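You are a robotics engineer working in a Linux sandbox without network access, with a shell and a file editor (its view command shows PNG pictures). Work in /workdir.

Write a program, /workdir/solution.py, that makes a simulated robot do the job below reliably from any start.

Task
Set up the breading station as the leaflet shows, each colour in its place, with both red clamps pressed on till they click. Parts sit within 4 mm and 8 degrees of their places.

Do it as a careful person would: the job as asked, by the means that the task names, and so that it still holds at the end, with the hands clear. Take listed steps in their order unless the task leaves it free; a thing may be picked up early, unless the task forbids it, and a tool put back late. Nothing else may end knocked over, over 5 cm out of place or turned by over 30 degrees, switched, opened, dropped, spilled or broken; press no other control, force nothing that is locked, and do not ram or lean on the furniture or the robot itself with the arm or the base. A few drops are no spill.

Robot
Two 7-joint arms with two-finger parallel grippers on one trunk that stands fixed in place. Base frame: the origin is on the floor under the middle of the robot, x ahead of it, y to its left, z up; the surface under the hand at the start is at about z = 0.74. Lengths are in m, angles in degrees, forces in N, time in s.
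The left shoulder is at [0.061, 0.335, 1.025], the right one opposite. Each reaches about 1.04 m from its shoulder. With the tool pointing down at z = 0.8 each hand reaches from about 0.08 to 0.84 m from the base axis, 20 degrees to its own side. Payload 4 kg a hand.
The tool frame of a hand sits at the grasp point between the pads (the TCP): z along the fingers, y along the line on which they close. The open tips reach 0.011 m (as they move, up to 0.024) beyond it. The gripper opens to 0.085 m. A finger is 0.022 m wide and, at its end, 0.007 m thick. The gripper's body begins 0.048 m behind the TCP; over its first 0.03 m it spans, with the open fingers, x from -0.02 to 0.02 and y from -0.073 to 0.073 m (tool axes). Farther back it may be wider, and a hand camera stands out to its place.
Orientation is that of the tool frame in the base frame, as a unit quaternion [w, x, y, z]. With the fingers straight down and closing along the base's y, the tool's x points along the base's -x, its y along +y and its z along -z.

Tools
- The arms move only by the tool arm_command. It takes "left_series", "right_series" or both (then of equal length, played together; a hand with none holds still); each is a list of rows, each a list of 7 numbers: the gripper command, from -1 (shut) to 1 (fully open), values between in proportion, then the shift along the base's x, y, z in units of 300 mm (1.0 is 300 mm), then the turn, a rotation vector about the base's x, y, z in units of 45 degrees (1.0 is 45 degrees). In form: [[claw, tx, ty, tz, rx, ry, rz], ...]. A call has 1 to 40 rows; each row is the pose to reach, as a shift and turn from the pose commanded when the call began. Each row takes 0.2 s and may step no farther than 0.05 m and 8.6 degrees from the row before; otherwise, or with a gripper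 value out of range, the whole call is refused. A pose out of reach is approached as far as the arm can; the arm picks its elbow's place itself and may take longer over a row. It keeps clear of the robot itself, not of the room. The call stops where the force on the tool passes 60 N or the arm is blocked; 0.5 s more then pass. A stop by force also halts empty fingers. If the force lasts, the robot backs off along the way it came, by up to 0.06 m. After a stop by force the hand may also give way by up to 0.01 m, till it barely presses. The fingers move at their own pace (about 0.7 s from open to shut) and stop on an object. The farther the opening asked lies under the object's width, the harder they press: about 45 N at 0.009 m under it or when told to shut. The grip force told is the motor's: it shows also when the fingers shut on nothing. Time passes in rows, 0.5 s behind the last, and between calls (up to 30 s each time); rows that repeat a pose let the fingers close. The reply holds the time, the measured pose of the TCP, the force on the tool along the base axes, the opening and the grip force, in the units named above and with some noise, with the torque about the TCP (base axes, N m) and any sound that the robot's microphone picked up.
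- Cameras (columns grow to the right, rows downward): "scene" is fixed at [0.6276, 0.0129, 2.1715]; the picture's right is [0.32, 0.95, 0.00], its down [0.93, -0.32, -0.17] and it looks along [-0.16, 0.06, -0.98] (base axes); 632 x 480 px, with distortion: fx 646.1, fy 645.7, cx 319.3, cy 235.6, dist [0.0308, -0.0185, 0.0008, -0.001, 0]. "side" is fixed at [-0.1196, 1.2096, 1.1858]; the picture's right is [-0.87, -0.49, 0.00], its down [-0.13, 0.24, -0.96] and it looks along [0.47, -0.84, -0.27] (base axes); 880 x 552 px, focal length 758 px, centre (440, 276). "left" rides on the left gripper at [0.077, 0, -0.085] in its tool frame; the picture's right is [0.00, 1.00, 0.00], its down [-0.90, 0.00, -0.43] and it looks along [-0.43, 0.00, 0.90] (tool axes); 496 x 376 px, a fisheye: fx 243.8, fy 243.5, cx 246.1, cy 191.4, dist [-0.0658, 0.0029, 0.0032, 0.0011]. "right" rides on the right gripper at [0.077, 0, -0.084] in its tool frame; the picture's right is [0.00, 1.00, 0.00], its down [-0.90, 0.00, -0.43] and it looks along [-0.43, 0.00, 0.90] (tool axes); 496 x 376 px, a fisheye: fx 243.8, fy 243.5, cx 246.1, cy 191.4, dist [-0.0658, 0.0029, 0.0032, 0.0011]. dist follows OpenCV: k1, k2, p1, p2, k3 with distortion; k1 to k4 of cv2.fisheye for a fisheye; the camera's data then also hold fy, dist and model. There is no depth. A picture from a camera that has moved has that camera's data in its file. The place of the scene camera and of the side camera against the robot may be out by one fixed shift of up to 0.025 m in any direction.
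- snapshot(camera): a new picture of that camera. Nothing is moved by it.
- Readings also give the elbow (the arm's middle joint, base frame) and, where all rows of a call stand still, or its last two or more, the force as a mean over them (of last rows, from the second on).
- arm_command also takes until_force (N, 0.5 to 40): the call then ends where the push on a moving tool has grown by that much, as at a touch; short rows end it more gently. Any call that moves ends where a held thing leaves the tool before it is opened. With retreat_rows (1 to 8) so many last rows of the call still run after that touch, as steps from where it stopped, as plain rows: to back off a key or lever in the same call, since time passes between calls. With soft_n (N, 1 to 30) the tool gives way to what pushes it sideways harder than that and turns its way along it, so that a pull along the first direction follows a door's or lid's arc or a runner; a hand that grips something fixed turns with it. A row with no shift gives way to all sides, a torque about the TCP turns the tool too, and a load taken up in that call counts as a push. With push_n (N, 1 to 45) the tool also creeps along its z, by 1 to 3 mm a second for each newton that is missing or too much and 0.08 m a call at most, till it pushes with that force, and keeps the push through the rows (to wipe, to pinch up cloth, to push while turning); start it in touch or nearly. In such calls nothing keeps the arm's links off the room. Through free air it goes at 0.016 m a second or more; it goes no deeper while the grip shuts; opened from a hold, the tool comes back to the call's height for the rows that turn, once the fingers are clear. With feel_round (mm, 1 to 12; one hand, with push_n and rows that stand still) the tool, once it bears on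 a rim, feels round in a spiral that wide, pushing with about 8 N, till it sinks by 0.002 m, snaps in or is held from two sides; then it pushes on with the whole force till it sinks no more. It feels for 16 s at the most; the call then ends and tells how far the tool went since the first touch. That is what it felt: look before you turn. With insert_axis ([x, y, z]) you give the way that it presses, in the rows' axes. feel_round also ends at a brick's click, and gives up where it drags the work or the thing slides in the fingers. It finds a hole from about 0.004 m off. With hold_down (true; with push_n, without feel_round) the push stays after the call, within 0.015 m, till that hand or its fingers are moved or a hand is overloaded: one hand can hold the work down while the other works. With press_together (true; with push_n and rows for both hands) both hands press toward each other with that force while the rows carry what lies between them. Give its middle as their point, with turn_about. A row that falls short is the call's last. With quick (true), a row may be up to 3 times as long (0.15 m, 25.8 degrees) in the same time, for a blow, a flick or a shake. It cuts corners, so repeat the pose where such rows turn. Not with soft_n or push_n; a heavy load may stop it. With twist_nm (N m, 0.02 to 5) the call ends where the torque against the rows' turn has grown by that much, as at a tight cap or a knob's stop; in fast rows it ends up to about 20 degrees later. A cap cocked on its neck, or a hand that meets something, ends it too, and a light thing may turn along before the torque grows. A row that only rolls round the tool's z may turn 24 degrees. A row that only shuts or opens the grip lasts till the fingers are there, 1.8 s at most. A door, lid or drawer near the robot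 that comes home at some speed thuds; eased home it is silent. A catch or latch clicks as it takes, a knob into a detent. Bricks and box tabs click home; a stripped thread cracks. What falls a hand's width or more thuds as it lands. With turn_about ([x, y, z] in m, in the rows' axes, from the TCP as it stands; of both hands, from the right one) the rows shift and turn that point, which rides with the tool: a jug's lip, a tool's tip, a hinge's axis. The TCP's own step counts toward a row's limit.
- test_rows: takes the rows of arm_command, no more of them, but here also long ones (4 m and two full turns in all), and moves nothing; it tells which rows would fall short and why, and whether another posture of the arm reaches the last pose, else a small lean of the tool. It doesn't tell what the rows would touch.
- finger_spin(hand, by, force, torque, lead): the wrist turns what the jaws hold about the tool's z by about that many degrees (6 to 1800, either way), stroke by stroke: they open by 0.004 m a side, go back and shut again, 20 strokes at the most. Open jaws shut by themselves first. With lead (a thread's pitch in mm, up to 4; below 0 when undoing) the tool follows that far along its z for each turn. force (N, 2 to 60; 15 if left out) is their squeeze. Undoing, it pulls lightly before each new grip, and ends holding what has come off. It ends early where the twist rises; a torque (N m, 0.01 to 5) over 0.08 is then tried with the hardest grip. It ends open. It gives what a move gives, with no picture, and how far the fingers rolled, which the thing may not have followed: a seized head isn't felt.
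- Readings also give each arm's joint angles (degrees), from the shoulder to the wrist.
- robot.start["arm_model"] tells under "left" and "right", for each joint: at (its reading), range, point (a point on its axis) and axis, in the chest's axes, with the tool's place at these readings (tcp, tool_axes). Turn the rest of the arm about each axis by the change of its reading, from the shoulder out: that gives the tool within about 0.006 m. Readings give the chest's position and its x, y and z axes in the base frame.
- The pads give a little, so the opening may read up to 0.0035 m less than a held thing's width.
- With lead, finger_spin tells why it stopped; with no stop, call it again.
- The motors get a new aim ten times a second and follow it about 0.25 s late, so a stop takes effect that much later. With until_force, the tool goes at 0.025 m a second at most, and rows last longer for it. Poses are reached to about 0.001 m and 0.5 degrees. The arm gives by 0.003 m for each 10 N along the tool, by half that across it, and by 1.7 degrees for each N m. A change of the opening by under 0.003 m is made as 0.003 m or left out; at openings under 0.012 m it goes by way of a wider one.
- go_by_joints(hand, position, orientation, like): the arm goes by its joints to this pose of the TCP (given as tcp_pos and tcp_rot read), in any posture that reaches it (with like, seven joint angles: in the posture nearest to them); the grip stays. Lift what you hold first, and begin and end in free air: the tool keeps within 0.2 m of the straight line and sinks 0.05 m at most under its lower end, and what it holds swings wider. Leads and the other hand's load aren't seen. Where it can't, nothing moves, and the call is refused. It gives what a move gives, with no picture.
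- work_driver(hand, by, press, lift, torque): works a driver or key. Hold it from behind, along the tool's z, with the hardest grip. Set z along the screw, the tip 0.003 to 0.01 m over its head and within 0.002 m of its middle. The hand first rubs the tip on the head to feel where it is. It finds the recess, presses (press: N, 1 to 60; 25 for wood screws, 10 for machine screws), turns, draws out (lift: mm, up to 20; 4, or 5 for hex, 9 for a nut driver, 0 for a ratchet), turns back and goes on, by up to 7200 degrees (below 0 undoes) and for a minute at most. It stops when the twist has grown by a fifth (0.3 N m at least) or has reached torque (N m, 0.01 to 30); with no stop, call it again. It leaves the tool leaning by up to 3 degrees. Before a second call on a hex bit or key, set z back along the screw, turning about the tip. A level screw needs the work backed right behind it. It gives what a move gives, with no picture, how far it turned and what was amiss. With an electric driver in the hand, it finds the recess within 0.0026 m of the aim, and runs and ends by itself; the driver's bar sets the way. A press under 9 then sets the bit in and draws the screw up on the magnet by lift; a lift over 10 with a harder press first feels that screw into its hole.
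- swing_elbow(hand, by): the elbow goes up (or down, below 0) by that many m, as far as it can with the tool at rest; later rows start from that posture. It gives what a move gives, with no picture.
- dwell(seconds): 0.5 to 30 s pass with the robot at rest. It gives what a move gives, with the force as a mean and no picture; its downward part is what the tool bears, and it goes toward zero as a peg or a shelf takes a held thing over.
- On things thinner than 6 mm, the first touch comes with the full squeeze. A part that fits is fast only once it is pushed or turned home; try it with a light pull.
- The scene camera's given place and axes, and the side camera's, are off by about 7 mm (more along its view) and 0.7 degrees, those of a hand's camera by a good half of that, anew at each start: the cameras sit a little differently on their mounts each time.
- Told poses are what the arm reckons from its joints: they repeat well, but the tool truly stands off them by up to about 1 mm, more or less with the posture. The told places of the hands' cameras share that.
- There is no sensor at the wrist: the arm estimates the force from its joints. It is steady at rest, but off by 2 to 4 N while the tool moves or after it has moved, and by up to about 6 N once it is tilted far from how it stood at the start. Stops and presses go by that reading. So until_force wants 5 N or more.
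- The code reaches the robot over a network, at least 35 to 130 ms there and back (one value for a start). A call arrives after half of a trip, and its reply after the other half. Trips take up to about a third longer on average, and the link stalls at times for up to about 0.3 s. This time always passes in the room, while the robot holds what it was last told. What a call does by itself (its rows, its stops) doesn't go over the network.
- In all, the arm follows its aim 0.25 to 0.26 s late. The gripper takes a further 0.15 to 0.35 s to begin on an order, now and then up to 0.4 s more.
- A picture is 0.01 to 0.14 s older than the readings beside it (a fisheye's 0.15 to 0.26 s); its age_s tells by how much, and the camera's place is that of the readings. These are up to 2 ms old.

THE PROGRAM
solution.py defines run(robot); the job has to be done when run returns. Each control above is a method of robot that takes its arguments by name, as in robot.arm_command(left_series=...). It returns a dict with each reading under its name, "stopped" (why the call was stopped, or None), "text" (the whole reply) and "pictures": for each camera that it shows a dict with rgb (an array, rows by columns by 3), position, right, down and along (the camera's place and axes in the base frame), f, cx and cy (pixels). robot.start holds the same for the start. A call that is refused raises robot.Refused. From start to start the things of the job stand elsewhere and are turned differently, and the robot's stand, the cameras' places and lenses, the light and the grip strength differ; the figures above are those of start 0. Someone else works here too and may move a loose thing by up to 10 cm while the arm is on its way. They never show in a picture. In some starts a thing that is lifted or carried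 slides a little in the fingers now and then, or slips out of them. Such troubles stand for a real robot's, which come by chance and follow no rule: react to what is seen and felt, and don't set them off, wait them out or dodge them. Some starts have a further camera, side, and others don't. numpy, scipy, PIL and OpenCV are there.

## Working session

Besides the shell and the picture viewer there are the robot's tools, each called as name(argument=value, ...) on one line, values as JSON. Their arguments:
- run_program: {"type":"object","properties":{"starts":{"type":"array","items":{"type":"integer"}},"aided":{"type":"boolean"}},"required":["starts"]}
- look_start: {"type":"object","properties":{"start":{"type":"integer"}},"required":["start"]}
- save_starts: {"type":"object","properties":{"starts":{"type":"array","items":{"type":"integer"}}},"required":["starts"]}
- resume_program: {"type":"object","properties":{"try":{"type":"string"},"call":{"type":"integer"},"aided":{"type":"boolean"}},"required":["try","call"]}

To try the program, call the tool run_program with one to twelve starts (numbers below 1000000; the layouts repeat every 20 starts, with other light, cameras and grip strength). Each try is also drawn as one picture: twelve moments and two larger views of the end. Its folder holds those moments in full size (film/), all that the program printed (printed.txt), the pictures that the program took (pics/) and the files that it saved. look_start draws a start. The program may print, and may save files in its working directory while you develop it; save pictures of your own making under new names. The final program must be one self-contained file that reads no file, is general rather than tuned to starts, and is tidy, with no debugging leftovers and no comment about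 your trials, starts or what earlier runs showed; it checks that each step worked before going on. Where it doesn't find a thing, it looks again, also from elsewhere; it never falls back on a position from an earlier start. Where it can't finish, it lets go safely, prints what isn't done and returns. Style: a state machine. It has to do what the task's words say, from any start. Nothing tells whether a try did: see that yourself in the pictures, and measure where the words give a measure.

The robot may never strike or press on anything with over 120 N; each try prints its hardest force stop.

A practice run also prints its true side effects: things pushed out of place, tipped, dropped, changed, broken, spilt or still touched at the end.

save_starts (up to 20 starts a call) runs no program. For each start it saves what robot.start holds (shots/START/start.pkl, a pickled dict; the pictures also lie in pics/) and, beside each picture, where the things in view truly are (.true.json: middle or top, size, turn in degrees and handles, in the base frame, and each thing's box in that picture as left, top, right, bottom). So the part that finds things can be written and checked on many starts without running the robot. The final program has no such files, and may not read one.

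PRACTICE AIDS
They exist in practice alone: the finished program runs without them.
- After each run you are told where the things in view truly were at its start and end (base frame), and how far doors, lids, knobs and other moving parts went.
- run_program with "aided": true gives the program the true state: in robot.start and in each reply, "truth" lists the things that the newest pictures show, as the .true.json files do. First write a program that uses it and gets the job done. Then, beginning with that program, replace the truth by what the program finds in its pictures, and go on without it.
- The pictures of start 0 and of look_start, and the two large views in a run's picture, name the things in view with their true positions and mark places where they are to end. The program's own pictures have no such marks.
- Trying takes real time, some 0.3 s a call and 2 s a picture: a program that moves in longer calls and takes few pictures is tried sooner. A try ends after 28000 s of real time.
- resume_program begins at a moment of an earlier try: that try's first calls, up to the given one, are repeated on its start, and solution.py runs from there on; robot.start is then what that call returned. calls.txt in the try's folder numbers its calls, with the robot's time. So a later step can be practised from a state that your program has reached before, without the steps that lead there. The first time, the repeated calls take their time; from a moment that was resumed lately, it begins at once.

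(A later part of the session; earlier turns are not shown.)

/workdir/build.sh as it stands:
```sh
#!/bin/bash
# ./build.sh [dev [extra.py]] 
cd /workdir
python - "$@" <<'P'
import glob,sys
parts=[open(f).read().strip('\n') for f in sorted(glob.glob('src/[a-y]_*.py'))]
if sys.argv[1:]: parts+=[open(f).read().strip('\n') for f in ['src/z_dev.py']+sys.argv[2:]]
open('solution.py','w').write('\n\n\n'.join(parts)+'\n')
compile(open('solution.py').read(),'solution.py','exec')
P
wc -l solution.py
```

```bash
cd /workdir; cat src/d_hand.py src/f_bench.py src/z_dev.py
```

```text
# ---------------------------------------------------------------------------------------- hands

DOWN = turn(Y, 180)
CAMERA = shift(0.077, 0, -0.085) @ turn(Y, -25.5)
FULL_OPENING = 0.085


def route(poses, pace=30 * MM):
    """The poses after the first, with steps put in between that are short enough for one row."""
    rows = []
    for start, end in zip(poses, poses[1:]):
        way, spin = end[:3, 3] - start[:3, 3], turn_between(start, end)
        count = int(np.ceil(max(np.linalg.norm(way) / pace, np.linalg.norm(spin) / 7.5, 1e-6)))
        for share in np.arange(1, count + 1) / count:
            rows.append(turn(spin, share) @ start)
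            rows[-1][:3, 3] = start[:3, 3] + share * way
    return rows


def raised(pose, height):
    return shift(z=max(0.0, height - pose[2, 3])) @ pose


class Hand:
    """One arm with its gripper and camera."""

    UPPER_ARM, FOREARM, WRIST = 0.42, 0.314, 0.31
    NEAREST, FARTHEST = 0.255, 0.715       # the wrist's working range, from the shoulder

    def __init__(self, robot, name):
        self.robot, self.name = robot, name
        self.side = 1 if name == "left" else -1
        joints = robot.start["arm_model"][name]
        self.shoulder = np.add(robot.start["chest position"], joints["point"][1])
        self.mount = np.eye(4)
        self.calibrated = False
        self.clicked = False
        self.asked = FULL_OPENING
        self.read(robot.start)

    def read(self, reply):
        w, *xyz = reply[f"{self.name}_tcp_rot"]
        self.pose = shift(*reply[f"{self.name}_tcp_pos"])
        self.pose[:3, :3] = Rotation.from_quat([*xyz, w]).as_matrix()
        self.opening = float(np.clip(reply[f"{self.name}_gripper_width"], 0, FULL_OPENING))
        self.elbow = np.array(reply[f"{self.name}_elbow"])
        self.force = np.array(reply[f"{self.name}_contact_force"])
        self.clicked |= any(sound in reply["text"].partition("heard")[2] for sound in ("snap", "click"))
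        self.reply = reply

    def look(self):
        reply = self.robot.snapshot(camera=self.name)
        return View(reply["pictures"][self.name], self.pose, self.opening, self.mount)

    def follow(self, poses, settle=2, **options):
        """Goes through the poses, one to a row, and tells whether nothing stopped it."""
        poses = list(poses) + [poses[-1]] * settle
        while poses:
            rows = []
            for pose in poses[:40]:
                spin = turn_between(self.pose, pose)
                if np.linalg.norm(spin) > 165:
                    break
                way = pose[:3, 3] - self.pose[:3, 3]
                rows.append([float(value) for value in
                             (2 * self.asked / FULL_OPENING - 1, *way / 0.3, *spin / 45)])
            self.read(self.robot.arm_command(**{f"{self.name}_series": rows}, **options))
            if self.reply["stopped"] or gap(self.pose, poses[len(rows) - 1])[0] > 0.01:
                return False
            poses = poses[len(rows):]
        return True

    def move(self, *poses, pace=30 * MM, **options):
        return self.follow(route([self.pose, *poses], pace), **options)

    def grip(self, opening):
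        self.asked = min(opening, FULL_OPENING)
        self.follow([self.pose], settle=1)

    def ease(self):
        """Gives way till the tool barely presses."""
        for _ in range(8):
            if np.linalg.norm(self.force) > 8:
                self.follow([shift(*(0.25 * MM * self.force)) @ self.pose], settle=1)

    def feel_in(self, force, width):
        """Feels round for the opening under what it holds, and presses that down into it."""
        self.follow([self.pose], push_n=force, feel_round=width, insert_axis=[0, 0, -1])
        self.ease()

    def wrist(self, pose):
        """The wrist's place for a pose of the tool, from the shoulder."""
        return pose[:3, 3] - self.WRIST * pose[:3, 2] - self.shoulder

    def wrist_angles(self, pose, elbow=None):
        """The wrist's bend and roll for a pose of the tool; by default with the elbow up."""
        wrist = self.wrist(pose)
        if elbow is None:
            span, ahead = np.linalg.norm(wrist), unit(wrist)
            along = min(self.UPPER_ARM, (self.UPPER_ARM ** 2 - self.FOREARM ** 2 + span ** 2) / (2 * span))
            elbow = along * ahead + np.sqrt(self.UPPER_ARM ** 2 - along ** 2) * unit(Z - ahead[2] * ahead)
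        x, y, z = unit(wrist - elbow) @ pose[:3, :3]
        return np.degrees(np.arccos(z)), np.degrees(np.arctan2(-y, x))

    def strain(self, pose):
        """How near a pose comes to the arm's limits: 0 is at ease, infinite is beyond them."""
        span = np.linalg.norm(self.wrist(pose))
        bend, roll = self.wrist_angles(pose)
        if not (self.NEAREST < span < self.FARTHEST and 12 < bend < 108 and abs(roll) < 168):
            return np.inf
        return float(2 * ramp(span, 0.65, self.FARTHEST) ** 2 + ramp(span, 0.33, self.NEAREST)
                     + ramp(abs(roll), 140, 168) + 2 * ramp(bend, 35, 12) + ramp(bend, 95, 108))

    def within_reach(self, pose, margin=0.0):
        """The pose, moved level toward the shoulder or away from it as far as need be."""
        wrist = self.wrist(pose)
        span = np.clip(np.linalg.norm(wrist), self.NEAREST + margin, self.FARTHEST - margin)
        level = np.sqrt(max(span ** 2 - wrist[2] ** 2, 0.0))
        return shift(*(level * unit(wrist[:2]) - wrist[:2])) @ pose

    def bearing(self, point):
        return np.degrees(np.arctan2(*(point - self.shoulder)[1::-1]))

    def swing(self, target):
        """Poses from here to a target, turning the way round that the wrist's roll allows."""
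        start = self.pose
        actual = self.wrist_angles(start, self.elbow - self.shoulder)[1]
        roll = actual + wrap(self.wrist_angles(start)[1] - actual)
        expected = (roll - self.wrist_angles(target)[1]
                    + self.bearing(target[:3, 3]) - self.bearing(start[:3, 3]))
        yaw = expected + wrap(heading(target @ DOWN) - heading(start @ DOWN) - expected)
        tip = turn_between(start, turn(Z, -yaw) @ target)
        way = target[:3, 3] - start[:3, 3]
        count = int(max(np.linalg.norm(way) / 0.028, np.hypot(yaw, np.linalg.norm(tip)) / 7)) + 1
        poses = []
        for share in np.arange(count + 1) / count:
            poses.append(turn(Z, share * yaw) @ turn(tip, share) @ start)
            poses[-1][:3, 3] = start[:3, 3] + share * way
        return poses

    def viewpoint(self, point, roll, pitch, distance):
        """A pose of the tool from which the camera looks at a point."""
        pose = shift(*point) @ turn(Z, self.bearing(point) + 180 - roll) @ turn(Y, pitch) @ DOWN
        return self.within_reach(pose @ turn(Y, -25.5) @ shift(z=-distance) @ inverse(CAMERA), 0.03)
# ------------------------------------------------------------------------- what is known of the bench

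TRAY_FLOOR = TABLE + 4 * MM
HOVER = 0.07            # how far back from a grasp the hand stops to look
GOOD_FIT, SURE_FIT = 0.55, 0.68     # what it takes to confirm a pose, and to believe a new one


@functools.lru_cache
def hand_points(opening):
    return np.concatenate([surface_points(finger_boxes(opening)), surface_points(HAND_BODY, 0.014)])


def levelled(shape, pose):
    """The pose set upright on the tray, if it is within a measuring error of that."""
    if abs(pose[2, 3] - TRAY_FLOOR) > 2 * MM or lean(pose) > 2:
        return pose
    middle = carry(pose, shape.middle)
    return shift(*middle[:2], TRAY_FLOOR) @ turn(Z, heading(pose)) @ shift(*-shape.middle[:2])


@dataclass
class Plan:
    hand: Hand
    grasp: Grasp
    goal: np.ndarray    # where the part is to go, in the base's frame
    cost: float


class Bench:
    def __init__(self):
        self.base = None
        self.trays = []
        self.parts = station_parts()

    def part_solids(self, without=None):
        return [solid for part in self.parts if part is not without and part.pose is not None
                for solid in moved(part.pose, part.shape.solids)]

    def solids(self, without=None):
        stands = [solid for part in self.parts for solid in part.stand]
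        return moved(self.base, BASE.solids) + stands + self.part_solids(without)

    def leaflet(self):
        """The room behind the base, where the leaflet leans."""
        foot = shift(self.base[0, 3] + 0.2, self.base[1, 3], TABLE) @ turn(Y, 20)
        return moved(foot, [box((0, 200), (-220, 220), (0, 320))])

    def obstacles(self, without=None, wary=False):
        """All that is known. Trays not found may be anywhere, and so may parts if it is wary."""
        unknown = 0 if len(self.trays) == 2 else 12
        if self.base is None or wary and any(part.pose is None for part in self.parts):
            unknown = 135
        room = moved(shift(z=TABLE), [box((150, 1200), (-1200, 1200), (-50, unknown))])
        if self.base is not None:
            room += self.solids(without) + self.leaflet()
        return Boxes(room + [solid for tray in self.trays for solid in moved(tray, TRAY.solids)])

    def find_base(self, view, middle):
        """Looks for the base, with the parts that it carries, and tells whether it is there."""
        def covers(pose):
            return [solid for part in self.parts if part.pose is not None for solid in moved(
                pose @ inverse(self.base) @ part.pose if part.placed else part.pose, part.shape.solids)]

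        guesses = Overhead([view], middle, 0.36).search(BASE, np.eye(4), TABLE, 4)
        fit = max((refine(BASE, pose, [view], (20, 20, 2, 0.1, 0.1, 5), (8, 6, 4, 3, 2), covers(pose))
                   for _, pose in guesses), key=lambda fit: fit.support)
        if fit.support > SURE_FIT and fit.count > 100:
            self.move_base(fit.pose)
        return fit.support > SURE_FIT and fit.count > 100

    def calibrate(self, views):
        """Fits the camera's mount and the base together, and tells whether that worked."""
        fit = refine(BASE, self.base, views, (10, 10, 2, 0.1, 0.1, 3),
                     (12, 9, 6, 4, 3, 2, 1.5, 1.5, 1.5), self.part_solids(), mount=True)
        if fit.support > 0.75:
            self.move_base(fit.pose)
        else:
            views[0].mount[:] = np.eye(4)
        return fit.support > 0.75

    def move_base(self, pose):
        for part in self.parts:
            if part.placed:
                part.pose = pose @ inverse(self.base) @ part.pose
        self.base = pose

    def track_base(self, views):
        """Follows the base by new views, and tells whether they bear it out."""
        fit = refine(BASE, self.base, views, (4, 4, 0.2, 0.05, 0.05, 1), (5, 3, 2, 1.5),
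                     self.part_solids())
        if fit.support > 0.55 and fit.count > 40:
            self.move_base(fit.pose)
        return fit.support > 0.55

    def track(self, part, views):
        """Follows a part at rest, and tells whether the views and the newest of them bear it out."""
        covers = self.solids(part)
        fit = fit_near(part.shape, levelled(part.shape, part.pose), views,
                       (3, 3, 0.4, 0.7, 0.7, 5), (6, 6, 3, 3, 3, 15), covers)
        newest = refine(part.shape, fit.pose, views[-1:], [0.5] * 6, (2,), covers)
        if fit.merit < GOOD_FIT or newest.count > 15 and newest.support < 0.5:
            return False
        part.pose = fit.pose
        return True

    def identify(self, views, middle, radius):
        """Looks in the views for all parts whose place is not known for sure, and for a tray."""
        overhead = Overhead(views, middle, radius)
        for part in self.parts:
            if part.merit < 0.85 and not part.placed:
                guesses = [pose for _, pose in overhead.search(part.shape, np.eye(4), TRAY_FLOOR, 6)]
                self.try_poses(part, guesses, views)
        fit = max((refine(TRAY, pose, views, (10, 10, 0.3, 0.2, 0.2, 3), (6, 4, 3, 2), self.solids())
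                   for _, pose in overhead.search(TRAY, np.eye(4), TABLE, 3)), key=lambda fit: fit.merit)
        if fit.merit > 0.6:
            self.trays = [tray for tray in self.trays if gap(tray, fit.pose)[0] > 0.22] + [fit.pose]

    def try_poses(self, part, guesses, views):
        """Takes the guess that fits best as the part's pose, if it fits well enough."""
        shape, covers = part.shape, self.solids(part)
        others = Boxes(self.part_solids(part) + self.leaflet())

        def best(poses, reaches):
            fits = [refine(shape, pose, views, (10, 10, 3, 3, 3, 20), reaches,
                           covers + moved(pose, part.rack)) for pose in poses]
            free = [fit for fit in fits if np.mean(others.distances(carry(fit.pose, shape.points)) < 0) < 0.1]
            return max(free, key=lambda fit: fit.merit, default=Fit(np.eye(4), 0, 0))

        fit = best(guesses, (4, 3, 2, 1.5))
        if shape.spin == 360 and fit.merit > 0.2:
            pivot = shift(z=shape.middle[2])
            fit = best([fit.pose] + [fit.pose @ pivot @ turn(Z, angle) @ turn(X, -3) @ inverse(pivot)
                                     for angle in range(0, 360, 30)], (10, 7, 5, 3, 2, 1.5))
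        if fit.merit > max(SURE_FIT, part.merit):
            part.pose, part.merit, part.stand = fit.pose, fit.merit, moved(fit.pose, part.rack)

    def misplacement(self, part, goal, views):
        """Finds a part near a goal. Gives its distance and angle from there, or None if unseen."""
        goal = self.base @ goal
        fit = fit_near(part.shape, goal, views, (1, 1, 0.5, 1, 1, 2), (5, 5, 5, 4, 4, 8),
                       self.solids(part))
        if fit.support < GOOD_FIT or fit.colour < 0.2:
            return None
        part.pose = fit.pose
        return gap(*(pose @ shift(*part.shape.middle) for pose in (fit.pose, goal)))

    def next_plan(self, parts, hands, at_work):
        """The easiest of the parts to seat next. Parts that are alike may change places for that."""
        plans = []
        for part, twin in itertools.product(parts, parts):
            if twin.shape is part.shape:
                goals = [part.seat @ turn(Z, angle) for angle in range(0, 360, part.shape.spin or 90)]
                plans.append((self.plan(twin, goals, hands, at_work), part, twin))
        plan, part, twin = min(plans, key=lambda entry: entry[0].cost if entry[0] else np.inf)
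        part.pose, twin.pose = twin.pose, part.pose
        return part, plan

    def plan(self, part, goals, hands, at_work):
        """The easiest way for either hand to take a part to one of the goals, if there is any."""
        options = []
        for hand, grasp in itertools.product(hands, part.grasps):
            take = part.pose @ grasp.pose
            cost = grasp.cost + max(hand.strain(take), hand.strain(shift(z=0.07) @ take))
            if cost == np.inf or lean(take @ DOWN) > 60:
                continue
            for goal in goals:
                put = self.base @ goal @ grasp.pose
                strain = max(hand.strain(put), hand.strain(shift(z=0.07) @ put))
                roll = abs(hand.wrist_angles(put)[1] - hand.wrist_angles(take)[1])
                options.append(Plan(hand, grasp, goal,
                                    cost + strain + roll / 400 + 0.2 * (hand is not at_work)))
        obstacles, best = self.obstacles(part), None
        for option in sorted(options, key=lambda option: option.cost):
            if option.cost >= (best.cost if best else np.inf):
                break
            room = min(self.room(obstacles, pose @ option.grasp.pose, option.grasp)
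                       for pose in (part.pose, self.base @ option.goal))
            option.cost += 2 * ramp(room, 8 * MM, 1 * MM) ** 2 if room > 1 * MM else np.inf
            if option.cost < (best.cost if best else np.inf):
                best = option
        return best

    @staticmethod
    def room(obstacles, tool, grasp):
        """The least clearance of a hand that comes to a pose along its axis and leaves it upward."""
        open_, shut = hand_points(grasp.opening), hand_points(grasp.width)
        stations = [(tool @ shift(z=-back), open_) for back in (0, 0.02, 0.04, HOVER)]
        stations += [(shift(z=up) @ tool, shut) for up in (0, 0.025, 0.05)]
        stations += [(shift(z=0.03) @ tool @ shift(z=-HOVER), open_)]
        least = np.inf
        for pose, points in stations:
            least = min(least, obstacles.clearance(carry(pose, points)))
            if least < 1 * MM:
                break
        return least


# ---- dev wrapper
import pickle as _pk, time as _time, traceback as _tb
_LOG = open("log.txt", "w") if __name__ != "offline" else None
_VIEWS = []
_J = {}
def _log(*a): print(*a, file=_LOG, flush=True)
def _fmt(T): return 'None' if T is None else '[%.1f %.1f %.1f] h%.1f l%.1f' % (*(T[:3, 3] * 1000), heading(T), lean(T))
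def _tfmt(T): return '[%.1f %.1f %.1f] h%.0f l%.0f' % (*(T[:3, 3] * 1000), heading(T @ DOWN), lean(T @ DOWN))
def _ffmt(f): return '%s sup %.2f n %d col %.2f merit %.2f' % (_fmt(f.pose), f.support, f.count, f.colour, f.merit)
_print = print
def print(*a, **k):
    _print(*a, **k)
    if 'file' not in k: _print('##', *a, file=_LOG, flush=True)
class _Robot:
    def __init__(s, r): s._r = r; s.start = r.start; s.n = 0; s.Refused = r.Refused
    def __getattr__(s, name):
        def call(**k):
            s.n += 1
            d = getattr(s._r, name)(**k)
            if name == 'snapshot':
                j = _J['job']; h = j.hands[k['camera'] == 'right']; p = dict(d['pictures'][k['camera']])
                p['png'] = cv2.imencode('.jpg', p.pop('rgb')[:, :, ::-1], [1, 97, cv2.IMWRITE_JPEG_SAMPLING_FACTOR, cv2.IMWRITE_JPEG_SAMPLING_FACTOR_444])[1]
                p.update(tool=h.pose, opening=h.opening, hand=h.name, mount=h.mount.copy(), call=s.n, state=_J.get('state'), part=j.part and j.part.name,
                         hold=j.hold, base=j.bench.base, poses={q.name: q.pose for q in j.bench.parts}, racks=[b for q in j.bench.parts for b in q.stand], trays=list(j.bench.trays), placed=[q.name for q in j.bench.parts if q.placed], truth=d.get('truth'))
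                _VIEWS.append(p); _log('   %d view %d' % (s.n, len(_VIEWS) - 1))
            elif name == 'arm_command':
                n = [q for q in k if q.endswith('series')][0][:-7]; rows = k[n + '_series']
                opt = {a: b for a, b in k.items() if not a.endswith('series')}
                extra = [l for l in d['text'].split('\n') if not l.startswith(('left_', 'right_', 't:', 'chest')) and l.strip() and 'joints allow' not in l and not l.startswith('stopped')]
                _log('   %d t%.0f %s %d rows %s -> %s F%s w%.1f j%s %s %s' % (s.n, d['t'], n[0], len(rows), opt or '', d[n + '_tcp_pos'], d[n + '_contact_force'], d[n + '_gripper_width'] * 1000,
                     np.round(d[n + '_joint angles']).astype(int).tolist(), ('STOPPED ' + str(d['stopped'])[:75]) if d['stopped'] else '', ' | '.join(extra)[:400]))
            else: _log('   %d %s %s' % (s.n, name, d['text'][:600]))
            return d
        return call
def _wrap(cls, name, after):
    f = getattr(cls, name)
    def g(self, *a, **k):
        r = f(self, *a, **k); after(self, r, *a, **k); return r
    setattr(cls, name, g)
def _state(name):
    f = getattr(Job, name)
    def g(self):
        _J['state'] = name; _log('==', name, self.part.name if self.part else '', 'real %.0f' % (_time.time() - _J['t0'])); return f(self)
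    setattr(Job, name, g)
for _s in State: _state(_s.name.lower())
_FITS = []
_refine = refine
def refine(*a, **k):
    f = _refine(*a, **k); _FITS.append(f); return f
_fit_near = fit_near
def fit_near(shape, guess, *a, **k):
    n = len(_FITS); f = _fit_near(shape, guess, *a, **k); kept = _FITS[n]
    axes = a[4] if len(a) > 4 else shift(*carry(guess, shape.middle))
    e = inverse(axes) @ f.pose @ inverse(guess) @ axes
    _log('      fit', 'kept' if f is kept else 'FREED (kept %.2f)' % kept.support, _ffmt(f), 'sh', (e[:3, 3] * 1000).round(1), 'tn', Rotation.from_matrix(e[:3, :3]).as_rotvec(degrees=True).round(1), 'tries', len(_FITS) - n)
    return f
_wrap(Bench, 'track', lambda s, r, part, *a, **k: _log('   track', part.name, r, 'newest %.2f n %d' % (_FITS[-1].support, _FITS[-1].count)))
_wrap(Bench, 'track_base', lambda s, r, *a, **k: _log('   base', r, _ffmt(_FITS[-1])))
_wrap(Bench, 'misplacement', lambda s, r, part, *a, **k: _log('   off', part.name, r and '%.1f mm %.1f deg' % (r[0] * 1000, r[1])))
_wrap(Bench, 'find_base', lambda s, r, *a, **k: _log('   find base', r, _ffmt(max(_FITS[-4:], key=lambda f: f.support))))
_wrap(Bench, 'calibrate', lambda s, r, v: _log('   calibrate', r, _ffmt(_FITS[-1]), (v[0].mount[:3, 3] * 1000).round(2), (Rotation.from_matrix(v[0].mount[:3, :3]).as_rotvec() * 1000).round(1)))
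_wrap(Bench, 'identify', lambda s, r, *a, **k: _log('   identify missing:', [p.name for p in s.parts if p.pose is None], 'trays', [_fmt(t) for t in s.trays]))
_wrap(Bench, 'try_poses', lambda s, r, part, *a, **k: [_log('   found', part.name, _ffmt(f)) for f in _FITS[-60:] if f.pose is part.pose])
_wrap(Bench, 'next_plan', lambda s, rr, *a, **k: (lambda part, r: _log('   plan', part.name, _fmt(part.pose), r and '%s cost %.2f grasp %s goal %s' % (r.hand.name, r.cost, _tfmt(r.grasp.pose), _fmt(r.goal))))(*rr))
def run(robot):
    _J['t0'] = _time.time()
    j = _J['job'] = Job(_Robot(robot))
    try:
        _dev_setup(j)
        j.run()
    except Exception:
        print(_tb.format_exc())
    finally:
        _pk.dump(_VIEWS, open('views.pkl', 'wb'))
def _dev_setup(j): pass
```

```bash
cd /workdir; cat src/c_vision.py
```

```text
# --------------------------------------------------------------------------------------- vision

def finger_reach(opening):
    """How far the finger tips stand beyond the TCP; they swing forward as they shut."""
    return np.sqrt(0.05715 ** 2 - (opening / 2 - 0.0049) ** 2) - 0.0325


def link(start, end, radius, half_width):
    """A box round a link of a finger, whose ends are given as (y, z) in mm."""
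    y, z = np.subtract(end, start)
    middle = shift(0, *np.add(start, end) / 2 * MM) @ turn(X, np.degrees(np.arctan2(z, y)))
    return middle, np.array([half_width, np.hypot(y, z) / 2 + radius * 0.6, radius]) * MM


def finger_boxes(opening):
    y, z = opening / 2 / MM, finger_reach(opening) / MM
    crank = np.arctan2(z + 33, y - 5.7) - np.radians(56.6)
    elbow = (30.6 + 31.7 * np.cos(crank), -83.5 + 31.7 * np.sin(crank))
    finger = [box((-11, 11), (y, y + 7), (z - 38, z)),
              link((y + 5, z - 8), (y + 25, z - 49), 5, 9),
              link((y + 7.5, z - 44.5), (y + 25.5, z - 51), 6, 13.5),
              link((y + 7.5, z - 44.5), (13.2, -77.5), 6, 19.5),
              link((y + 25.5, z - 51), elbow, 6, 13.5),
              link(elbow, (30.6, -83.5), 7, 13.5)]
    return finger + moved(turn(Z, 180), finger)


HAND_BODY = [box((-40, 40), (-40, 40), (-240, -84)), box((-30, 30), (-36, 36), (-84, -64)),
             box((-56, -20), (-18, 18), (-110, -67)), box((60, 100), (-17, 17), (-108, -68)),
             box((30, 92), (-46, 46), (-160, -130))]


def paint_maps(rgb):
    """For each paint, how much each pixel looks like it, from 0 to 1."""
    hue, sat, val = cv2.split(cv2.cvtColor(np.clip(rgb / 255, 0, 1), cv2.COLOR_RGB2HSV))
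    val = val / np.percentile(val[20:220, 90:400], 80)

    def tint(middle, width, least):
        return (ramp(abs(wrap(hue - middle)), width * 1.3, width * 0.8)
                * ramp(sat, least - 0.07, least + 0.07) * ramp(val, 0.12, 0.22))

    patch = np.ones((7, 7), np.uint8)
    pits = cv2.blur(cv2.morphologyEx(val, cv2.MORPH_BLACKHAT, patch), (9, 9))
    pale = ramp(sat, 0.36, 0.2)
    return dict(
        any=np.full_like(hue, 0.5), blue=tint(217, 20, 0.27), yellow=tint(51, 12, 0.55),
        red=tint(0, 13, 0.38), purple=tint(293, 28, 0.22), green=tint(120, 35, 0.33),
        orange=tint(22, 9, 0.6), beech=tint(33, 12, 0.26) * ramp(val, 0.5, 0.7),
        walnut=tint(20, 18, 0.14) * ramp(val, 0.88, 0.72), steel=pale,
        light=pale * ramp(val, 0.45, 0.65), white=ramp(sat, 0.45, 0.15) * ramp(val, 0.45, 0.9),
        black=ramp(sat, 0.5, 0.3) * ramp(val, 0.58, 0.42),
        dotted=ramp(pits, 0.025, 0.07) * ramp(cv2.blur(sat, (5, 5)), 0.2, 0.12)
        * ramp(cv2.blur(val, (9, 9)), 0.4, 0.55))


def sample(image, pixels):
    pixels = pixels.astype(np.float32)
    return cv2.remap(image, pixels[..., 0], pixels[..., 1], cv2.INTER_LINEAR)


class View:
    """A hand camera's picture. `mount` corrects the told pose of the camera, in its own axes."""

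    def __init__(self, picture, tool, opening, mount):
        self.image = cv2.GaussianBlur(picture["rgb"].astype(np.float32), (0, 0), 0.6)
        self.focal = np.array([picture["f"], picture["fy"]])
        self.centre = np.array([picture["cx"], picture["cy"]])
        self.bend = np.array(picture["dist"])[:4]
        self.told = shift(*picture["position"])
        self.told[:3, :3] = Rotation.from_matrix(
            np.c_[picture["right"], picture["down"], picture["along"]]).as_matrix()
        self.tool = tool
        self.fingers = moved(tool, finger_boxes(opening), 1.5 * MM) + moved(tool, HAND_BODY[:2])
        self.mount = mount
        self.paints = paint_maps(self.image)

    @property
    def camera(self):
        return self.told @ self.mount

    def project(self, points, camera=None):
        local = carry(inverse(self.camera if camera is None else camera), points)
        off = np.hypot(local[..., 0], local[..., 1]) + 1e-12
        angle = np.arctan2(off, local[..., 2])
        spread = angle * np.polyval([*self.bend[::-1], 1], angle ** 2)
        return local[..., :2] * (spread / off)[..., None] * self.focal + self.centre

    def sees(self, points, covers=()):
        """Which points are in the picture, with neither the fingers nor a cover before them."""
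        pixels = self.project(points)
        inside = ((pixels > 4) & (pixels < np.array(self.image.shape[1::-1]) - 5)).all(1)
        inside &= np.linalg.norm(pixels - self.centre, axis=1) < 0.96 * self.focal[0]
        inside[inside] = ~Boxes(self.fingers + list(covers)).hide(self.camera[:3, 3], points[inside])
        return inside


@dataclass
class Edges:
    """A shape's edges in one view: where they are on the shape, and where the picture has them."""
    at: np.ndarray
    found: np.ndarray
    across: np.ndarray
    offset: np.ndarray
    hit: np.ndarray


def visible_edges(shape, eye, fine):
    """The samples that show from an eye in the shape's frame, with their outward directions."""
    rays = unit(eye - shape.at)
    one, other = (shape.one * rays).sum(1), (shape.other * rays).sum(1)
    outline = one * other < 0
    crease = shape.crease & (np.minimum(one, other) > 0)
    printed = (shape.one == shape.other).all(1)
    keep = (outline | crease & ~(printed & (one < 0.25))) & (fine | ~shape.fine)
    out = np.where(outline[:, None], shape.one + shape.other, shape.other - shape.one)
    out[printed] = Z * np.sign(shape.one[printed, 2:])
    sense = np.where(outline | printed, shape.sense, shape.one[:, 2] > 0.5)
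    paint = np.where(outline | printed, shape.paint, "any")
    columns = [column[keep] for column in (shape.at, shape.along, out, sense, paint)]
    if hasattr(shape, "dome"):
        middle, radius = shape.dome
        ray = unit(eye - middle)
        start = unit(np.cross(ray, (0.3, 0.5, 0.8)))
        out = np.array([turn(ray, angle)[:3, :3] @ start for angle in range(0, 360, 10)])
        out = out[out[:, 1] > 0.1]
        dome = (middle + radius * out, np.cross(ray, out), out, np.zeros(len(out)),
                np.full(len(out), "any"))
        columns = [np.concatenate(pair) for pair in zip(columns, dome)]
    return columns


def find_edges(shape, pose, view, reach, covers):
    """Looks for each visible edge within `reach` pixels of where the pose puts it."""
    eye = carry(inverse(pose), view.camera[:3, 3])
    columns = visible_edges(shape, eye, fine=reach < 3.5)
    seen = view.sees(carry(pose, columns[0]), covers)
    seen &= ~Boxes(shape.hiders).hide(eye, columns[0], slack=4 * MM)
    if not seen.any():
        return None
    at, along, out, sense, paint = (column[seen] for column in columns)
    pixels, ahead, beside = view.project(carry(pose, [at, at + along * 1e-4, at + out * 1e-4]))
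    along = unit(ahead - pixels)
    across = along[:, ::-1] * (1, -1)
    across *= np.where(((beside - pixels) * across).sum(1) < 0, -1, 1)[:, None]
    steps = np.arange(-reach - 3, reach + 3.1, 0.5)
    lines = pixels[:, None] + steps[:, None] * across[:, None]
    profile = sum(sample(view.image, lines + k * along[:, None]) for k in (-1, 0, 1)) / 3
    slope = profile[:, 6:-4] - profile[:, 4:-6]
    strength = np.linalg.norm(slope, axis=2) * (sense[:, None] * slope.sum(2) <= 0)
    like = np.zeros(lines.shape[:2])
    for name in set(paint):
        like[paint == name] = sample(view.paints[name], lines[paint == name])
    before, level, after = strength[:, :-2], strength[:, 1:-1], strength[:, 2:]
    inside, outside, steps = like[:, 2:-10], like[:, 10:-2], steps[6:-6]
    merit = (np.sqrt(level) * (level > before) * (level >= after) * (level > 4)
             * (0.25 + inside) * (1.25 - outside) * np.exp(-0.5 * (steps / reach) ** 2))
    best = np.arange(len(at)), merit.argmax(1)
    offset = steps[best[1]] + 0.25 * (before - after)[best] / ((before + after - 2 * level)[best] - 1e-9)
    hit = merit[best] > 0
    offset = np.where(hit, offset, 0)
    return Edges(at, pixels + offset[:, None] * across, across, offset, hit)


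def nudge(step):
    """A small move: a shift in mm, then a rotation vector in degrees."""
    return shift(*(step[:3] * MM)) @ turn(step[3:], 1)


@dataclass
class Fit:
    pose: np.ndarray
    support: float      # the share of the visible edges that the pictures bear out
    count: int          # how many edge samples were visible
    colour: float = 0.0

    @property
    def merit(self):
        return self.support * np.sqrt(ramp(self.colour, 0, 0.7)) * min(1, self.count / 40)


def refine(shape, guess, views, play, reaches=(4, 3, 2, 1.5), covers=(), axes=None,
           start=(0,) * 6, mount=False):
    """Fits a shape to its edges in the views.

    `play` tells how far it may be off the guess: three shifts in mm and three turns in degrees,
    about `axes` (by default the base's, through its middle). The fit begins at `start`, in the
    same terms. A common bias of the edges is fitted along, and with `mount` the camera's mount.
    """
    if axes is None:
        axes = shift(*carry(guess, shape.middle))
    local = inverse(axes) @ guess
    spread = np.array([*play, 0.3] + [4, 4, 4, 0.5, 0.5, 0.5] * mount)
    state = np.r_[start, np.zeros(len(spread) - 6)]
    first_mount = views[0].mount.copy()

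    def misses(values, matches):
        pose = axes @ nudge(values[:6]) @ local
        correction = first_mount @ nudge(values[7:]) if mount else None
        return values[6] + np.concatenate([
            ((view.project(carry(pose, edges.at), view.told @ correction if mount else None)
              - edges.found) * edges.across).sum(1)[edges.hit] for view, edges in matches])

    for reach in (*reaches, None):
        pose = axes @ nudge(state[:6]) @ local
        if mount:
            views[0].mount[:] = first_mount @ nudge(state[7:])
        matches = [(view, find_edges(shape, pose, view, reach or 2.5, covers)) for view in views]
        matches = [(view, edges) for view, edges in matches if edges]
        if not any(edges.hit.any() for _, edges in matches):
            return Fit(pose, 0.0, 0)
        if reach is None:
            break
        share = np.concatenate([np.full(edges.hit.sum(), min(1, 60 / len(edges.at)))
                                for _, edges in matches])
        miss = misses(state, matches)
        slopes = np.stack([(misses(state + step, matches) - miss) / 0.01
                           for step in 0.01 * np.eye(len(state))], 1)
        step = np.zeros(len(state))
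        for scale in np.array([0.8, 0.5, 0.3, 0.3]) * reach:
            weight = share / (0.4 * reach) ** 2 / (1 + ((miss + slopes @ step) / scale) ** 2) ** 2
            step = -np.linalg.solve(slopes.T * weight @ slopes + np.diag(spread ** -2),
                                    slopes.T * weight @ miss + state / spread ** 2)
        state += step
    close = np.concatenate([edges.hit * ramp(abs(edges.offset - state[6]), 1.5, 0.5)
                            for _, edges in matches])
    return Fit(pose, close.mean(), len(close), colour_match(shape, pose, views, covers))


def fit_near(shape, guess, views, tight, loose, covers, axes=None):
    """Keeps close to the guess, unless a fit with loose play is borne out clearly better."""
    kept = refine(shape, guess, views, tight, (4, 3, 2, 1.5), covers, axes)
    if kept.support > 0.88:
        return kept
    steps = [sign * 1.4 * play * axis for play, axis in zip(loose, np.eye(6)) for sign in (1, -1)
             if play >= 5]
    freed = refine(shape, guess, views, loose, (6, 4, 3, 2, 1.5), covers, axes)
    for start in steps:
        if freed.support < 0.85:
            other = refine(shape, guess, views, loose, (6, 4, 3, 2, 1.5), covers, axes, start)
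            freed = max(freed, other, key=lambda fit: fit.merit)
    return freed if freed.support > kept.support + 0.1 else kept


def colour_match(shape, pose, views, covers):
    """How well the spots that show have their paints, from 0 to 1."""
    spots = [spot for spot in shape.spots if spot[2] > 0]
    points = carry(pose, [at for at, _, _ in spots])
    body = Boxes(moved(pose, shape.solids))
    total, count = 0.025, 0.05
    for view in views:
        pixels = np.round(view.project(points)).astype(int)
        shown = view.sees(points, covers) & ~body.hide(view.camera[:3, 3], points, wholly=True)
        for (_, paint, weight), (u, v) in itertools.compress(zip(spots, pixels), shown):
            total, count = total + weight * view.paints[paint][v, u], count + weight
    return total / count


class Overhead:
    """Views redrawn as seen from straight above, on level planes, for a search over all poses."""

    CELL = 2.5 * MM

    def __init__(self, views, middle, radius):
        self.views = views
        self.cells = 4 * int(np.ceil(radius / self.CELL / 2))
        self.origin = np.array(middle[:2]) - (self.cells - 1) / 2 * self.CELL
        self.cache = {}

    def warps(self, z):
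        """For each view, the pixels of the plane at half a cell's pitch, and the cells it sees."""
        if z not in self.cache:
            marks = (4 * np.arange(self.cells // 4) + 1.5) * self.CELL
            points = np.stack(np.meshgrid(marks + self.origin[0], marks + self.origin[1], [z]), -1)[:, :, 0]
            self.cache[z] = []
            for view in self.views:
                seen = view.sees(points.reshape(-1, 3)).reshape(points.shape[:2]).astype(np.float32)
                seen *= unit(view.camera[:3, 3] - points)[..., 2] ** 2
                self.cache[z].append((cv2.resize(view.project(points).astype(np.float32), None, fx=8, fy=8),
                                      cv2.resize(seen, None, fx=4, fy=4)))
        return self.cache[z]

    def layer(self, z, name):
        """The mean over the views of a paint, or of the edges' doubled direction, at a height."""
        if (z, name) not in self.cache:
            total, count = 0, 0.05
            for view, (pixels, seen) in zip(self.views, self.warps(z)):
                if name == "edges":
                    image = sample(view.image, pixels)
                    gx, gy = cv2.Sobel(image, -1, 1, 0) / 8, cv2.Sobel(image, -1, 0, 1) / 8
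                    xx, xy, yy = (cv2.pyrDown((a * b) @ np.ones(3, np.float32))
                                  for a, b in ((gx, gx), (gx, gy), (gy, gy)))
                    values = (xx - yy + 2j * xy) / (xx + yy + 60)
                else:
                    values = cv2.pyrDown(sample(view.paints[name], pixels))
                total, count = total + values * seen, count + seen
            self.cache[z, name] = total / count
        return self.cache[z, name]

    def template(self, shape, rest):
        """Terms (point, layer, weight) that add up to how well the shape fits, seen from above."""
        eye = carry(inverse(rest), (0.001, 0.002, 10))
        at, along, *_ = visible_edges(shape, eye, fine=False)
        at, along = carry(rest, at), along @ rest[:3, :3].T
        level = np.flatnonzero((abs(along[:, 2]) < 0.3) & (at[:, 2] > 4 * MM))
        level = level[np.linspace(0, len(level) - 1, min(len(level), 90)).astype(int)]
        terms = [(at[i], "edges", -complex(*along[i, :2]) ** 2 / len(level)) for i in level]
        return terms + [(carry(rest, at), paint, weight) for at, paint, weight in shape.spots]

    def search(self, shape, rest, floor, count):
        """The likeliest poses of a shape that rests on a floor in the given way."""
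        terms = self.template(shape, rest)
        span = max(np.hypot(*at[:2]) for at, _, _ in terms)
        spin = shape.spin if lean(rest) < 1 else 360
        headings = np.linspace(0, spin, int(np.ceil(spin / np.clip(0.3 / span, 2, 15))), endpoint=False) \
            if spin else [0]
        pad, size = int(span / self.CELL) + 2, self.cells
        best, which = np.full((size, size), -9, np.float32), np.zeros((size, size))
        keys = [(round((floor + at[2]) / 0.004) * 0.004, name) for at, name, _ in terms]
        layers = {key: [np.pad(half, pad).astype(np.float32) for half in
                        (np.real(self.layer(*key)), np.imag(self.layer(*key)))] for key in set(keys)}
        for angle in headings:
            score = np.zeros((size, size), np.float32)
            spun = np.exp(1j * np.radians(angle))
            for (at, name, weight), key in zip(terms, keys):
                place = complex(*at[:2]) * spun / self.CELL
                row, column = pad + round(place.imag), pad + round(place.real)
                factor = weight * spun ** 2 if name == "edges" else complex(weight)
                for layer, part in zip(layers[key], (factor.real, factor.imag)):
                    if part:
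                        cv2.scaleAdd(layer[row:row + size, column:column + size], part, score, score)
            which[score > best] = angle
            best = np.maximum(best, score)
        rows, columns = np.nonzero(best >= cv2.dilate(best, np.ones((5, 5), np.uint8)))
        order = np.argsort(-best[rows, columns])[:count]
        return [(best[r, c], shift(*(self.origin + np.array([c, r]) * self.CELL), floor)
                 @ turn(Z, which[r, c]) @ rest) for r, c in zip(rows[order], columns[order])]
```

```bash
cd /workdir; ./build.sh dev
```

```text
1508 solution.py
```

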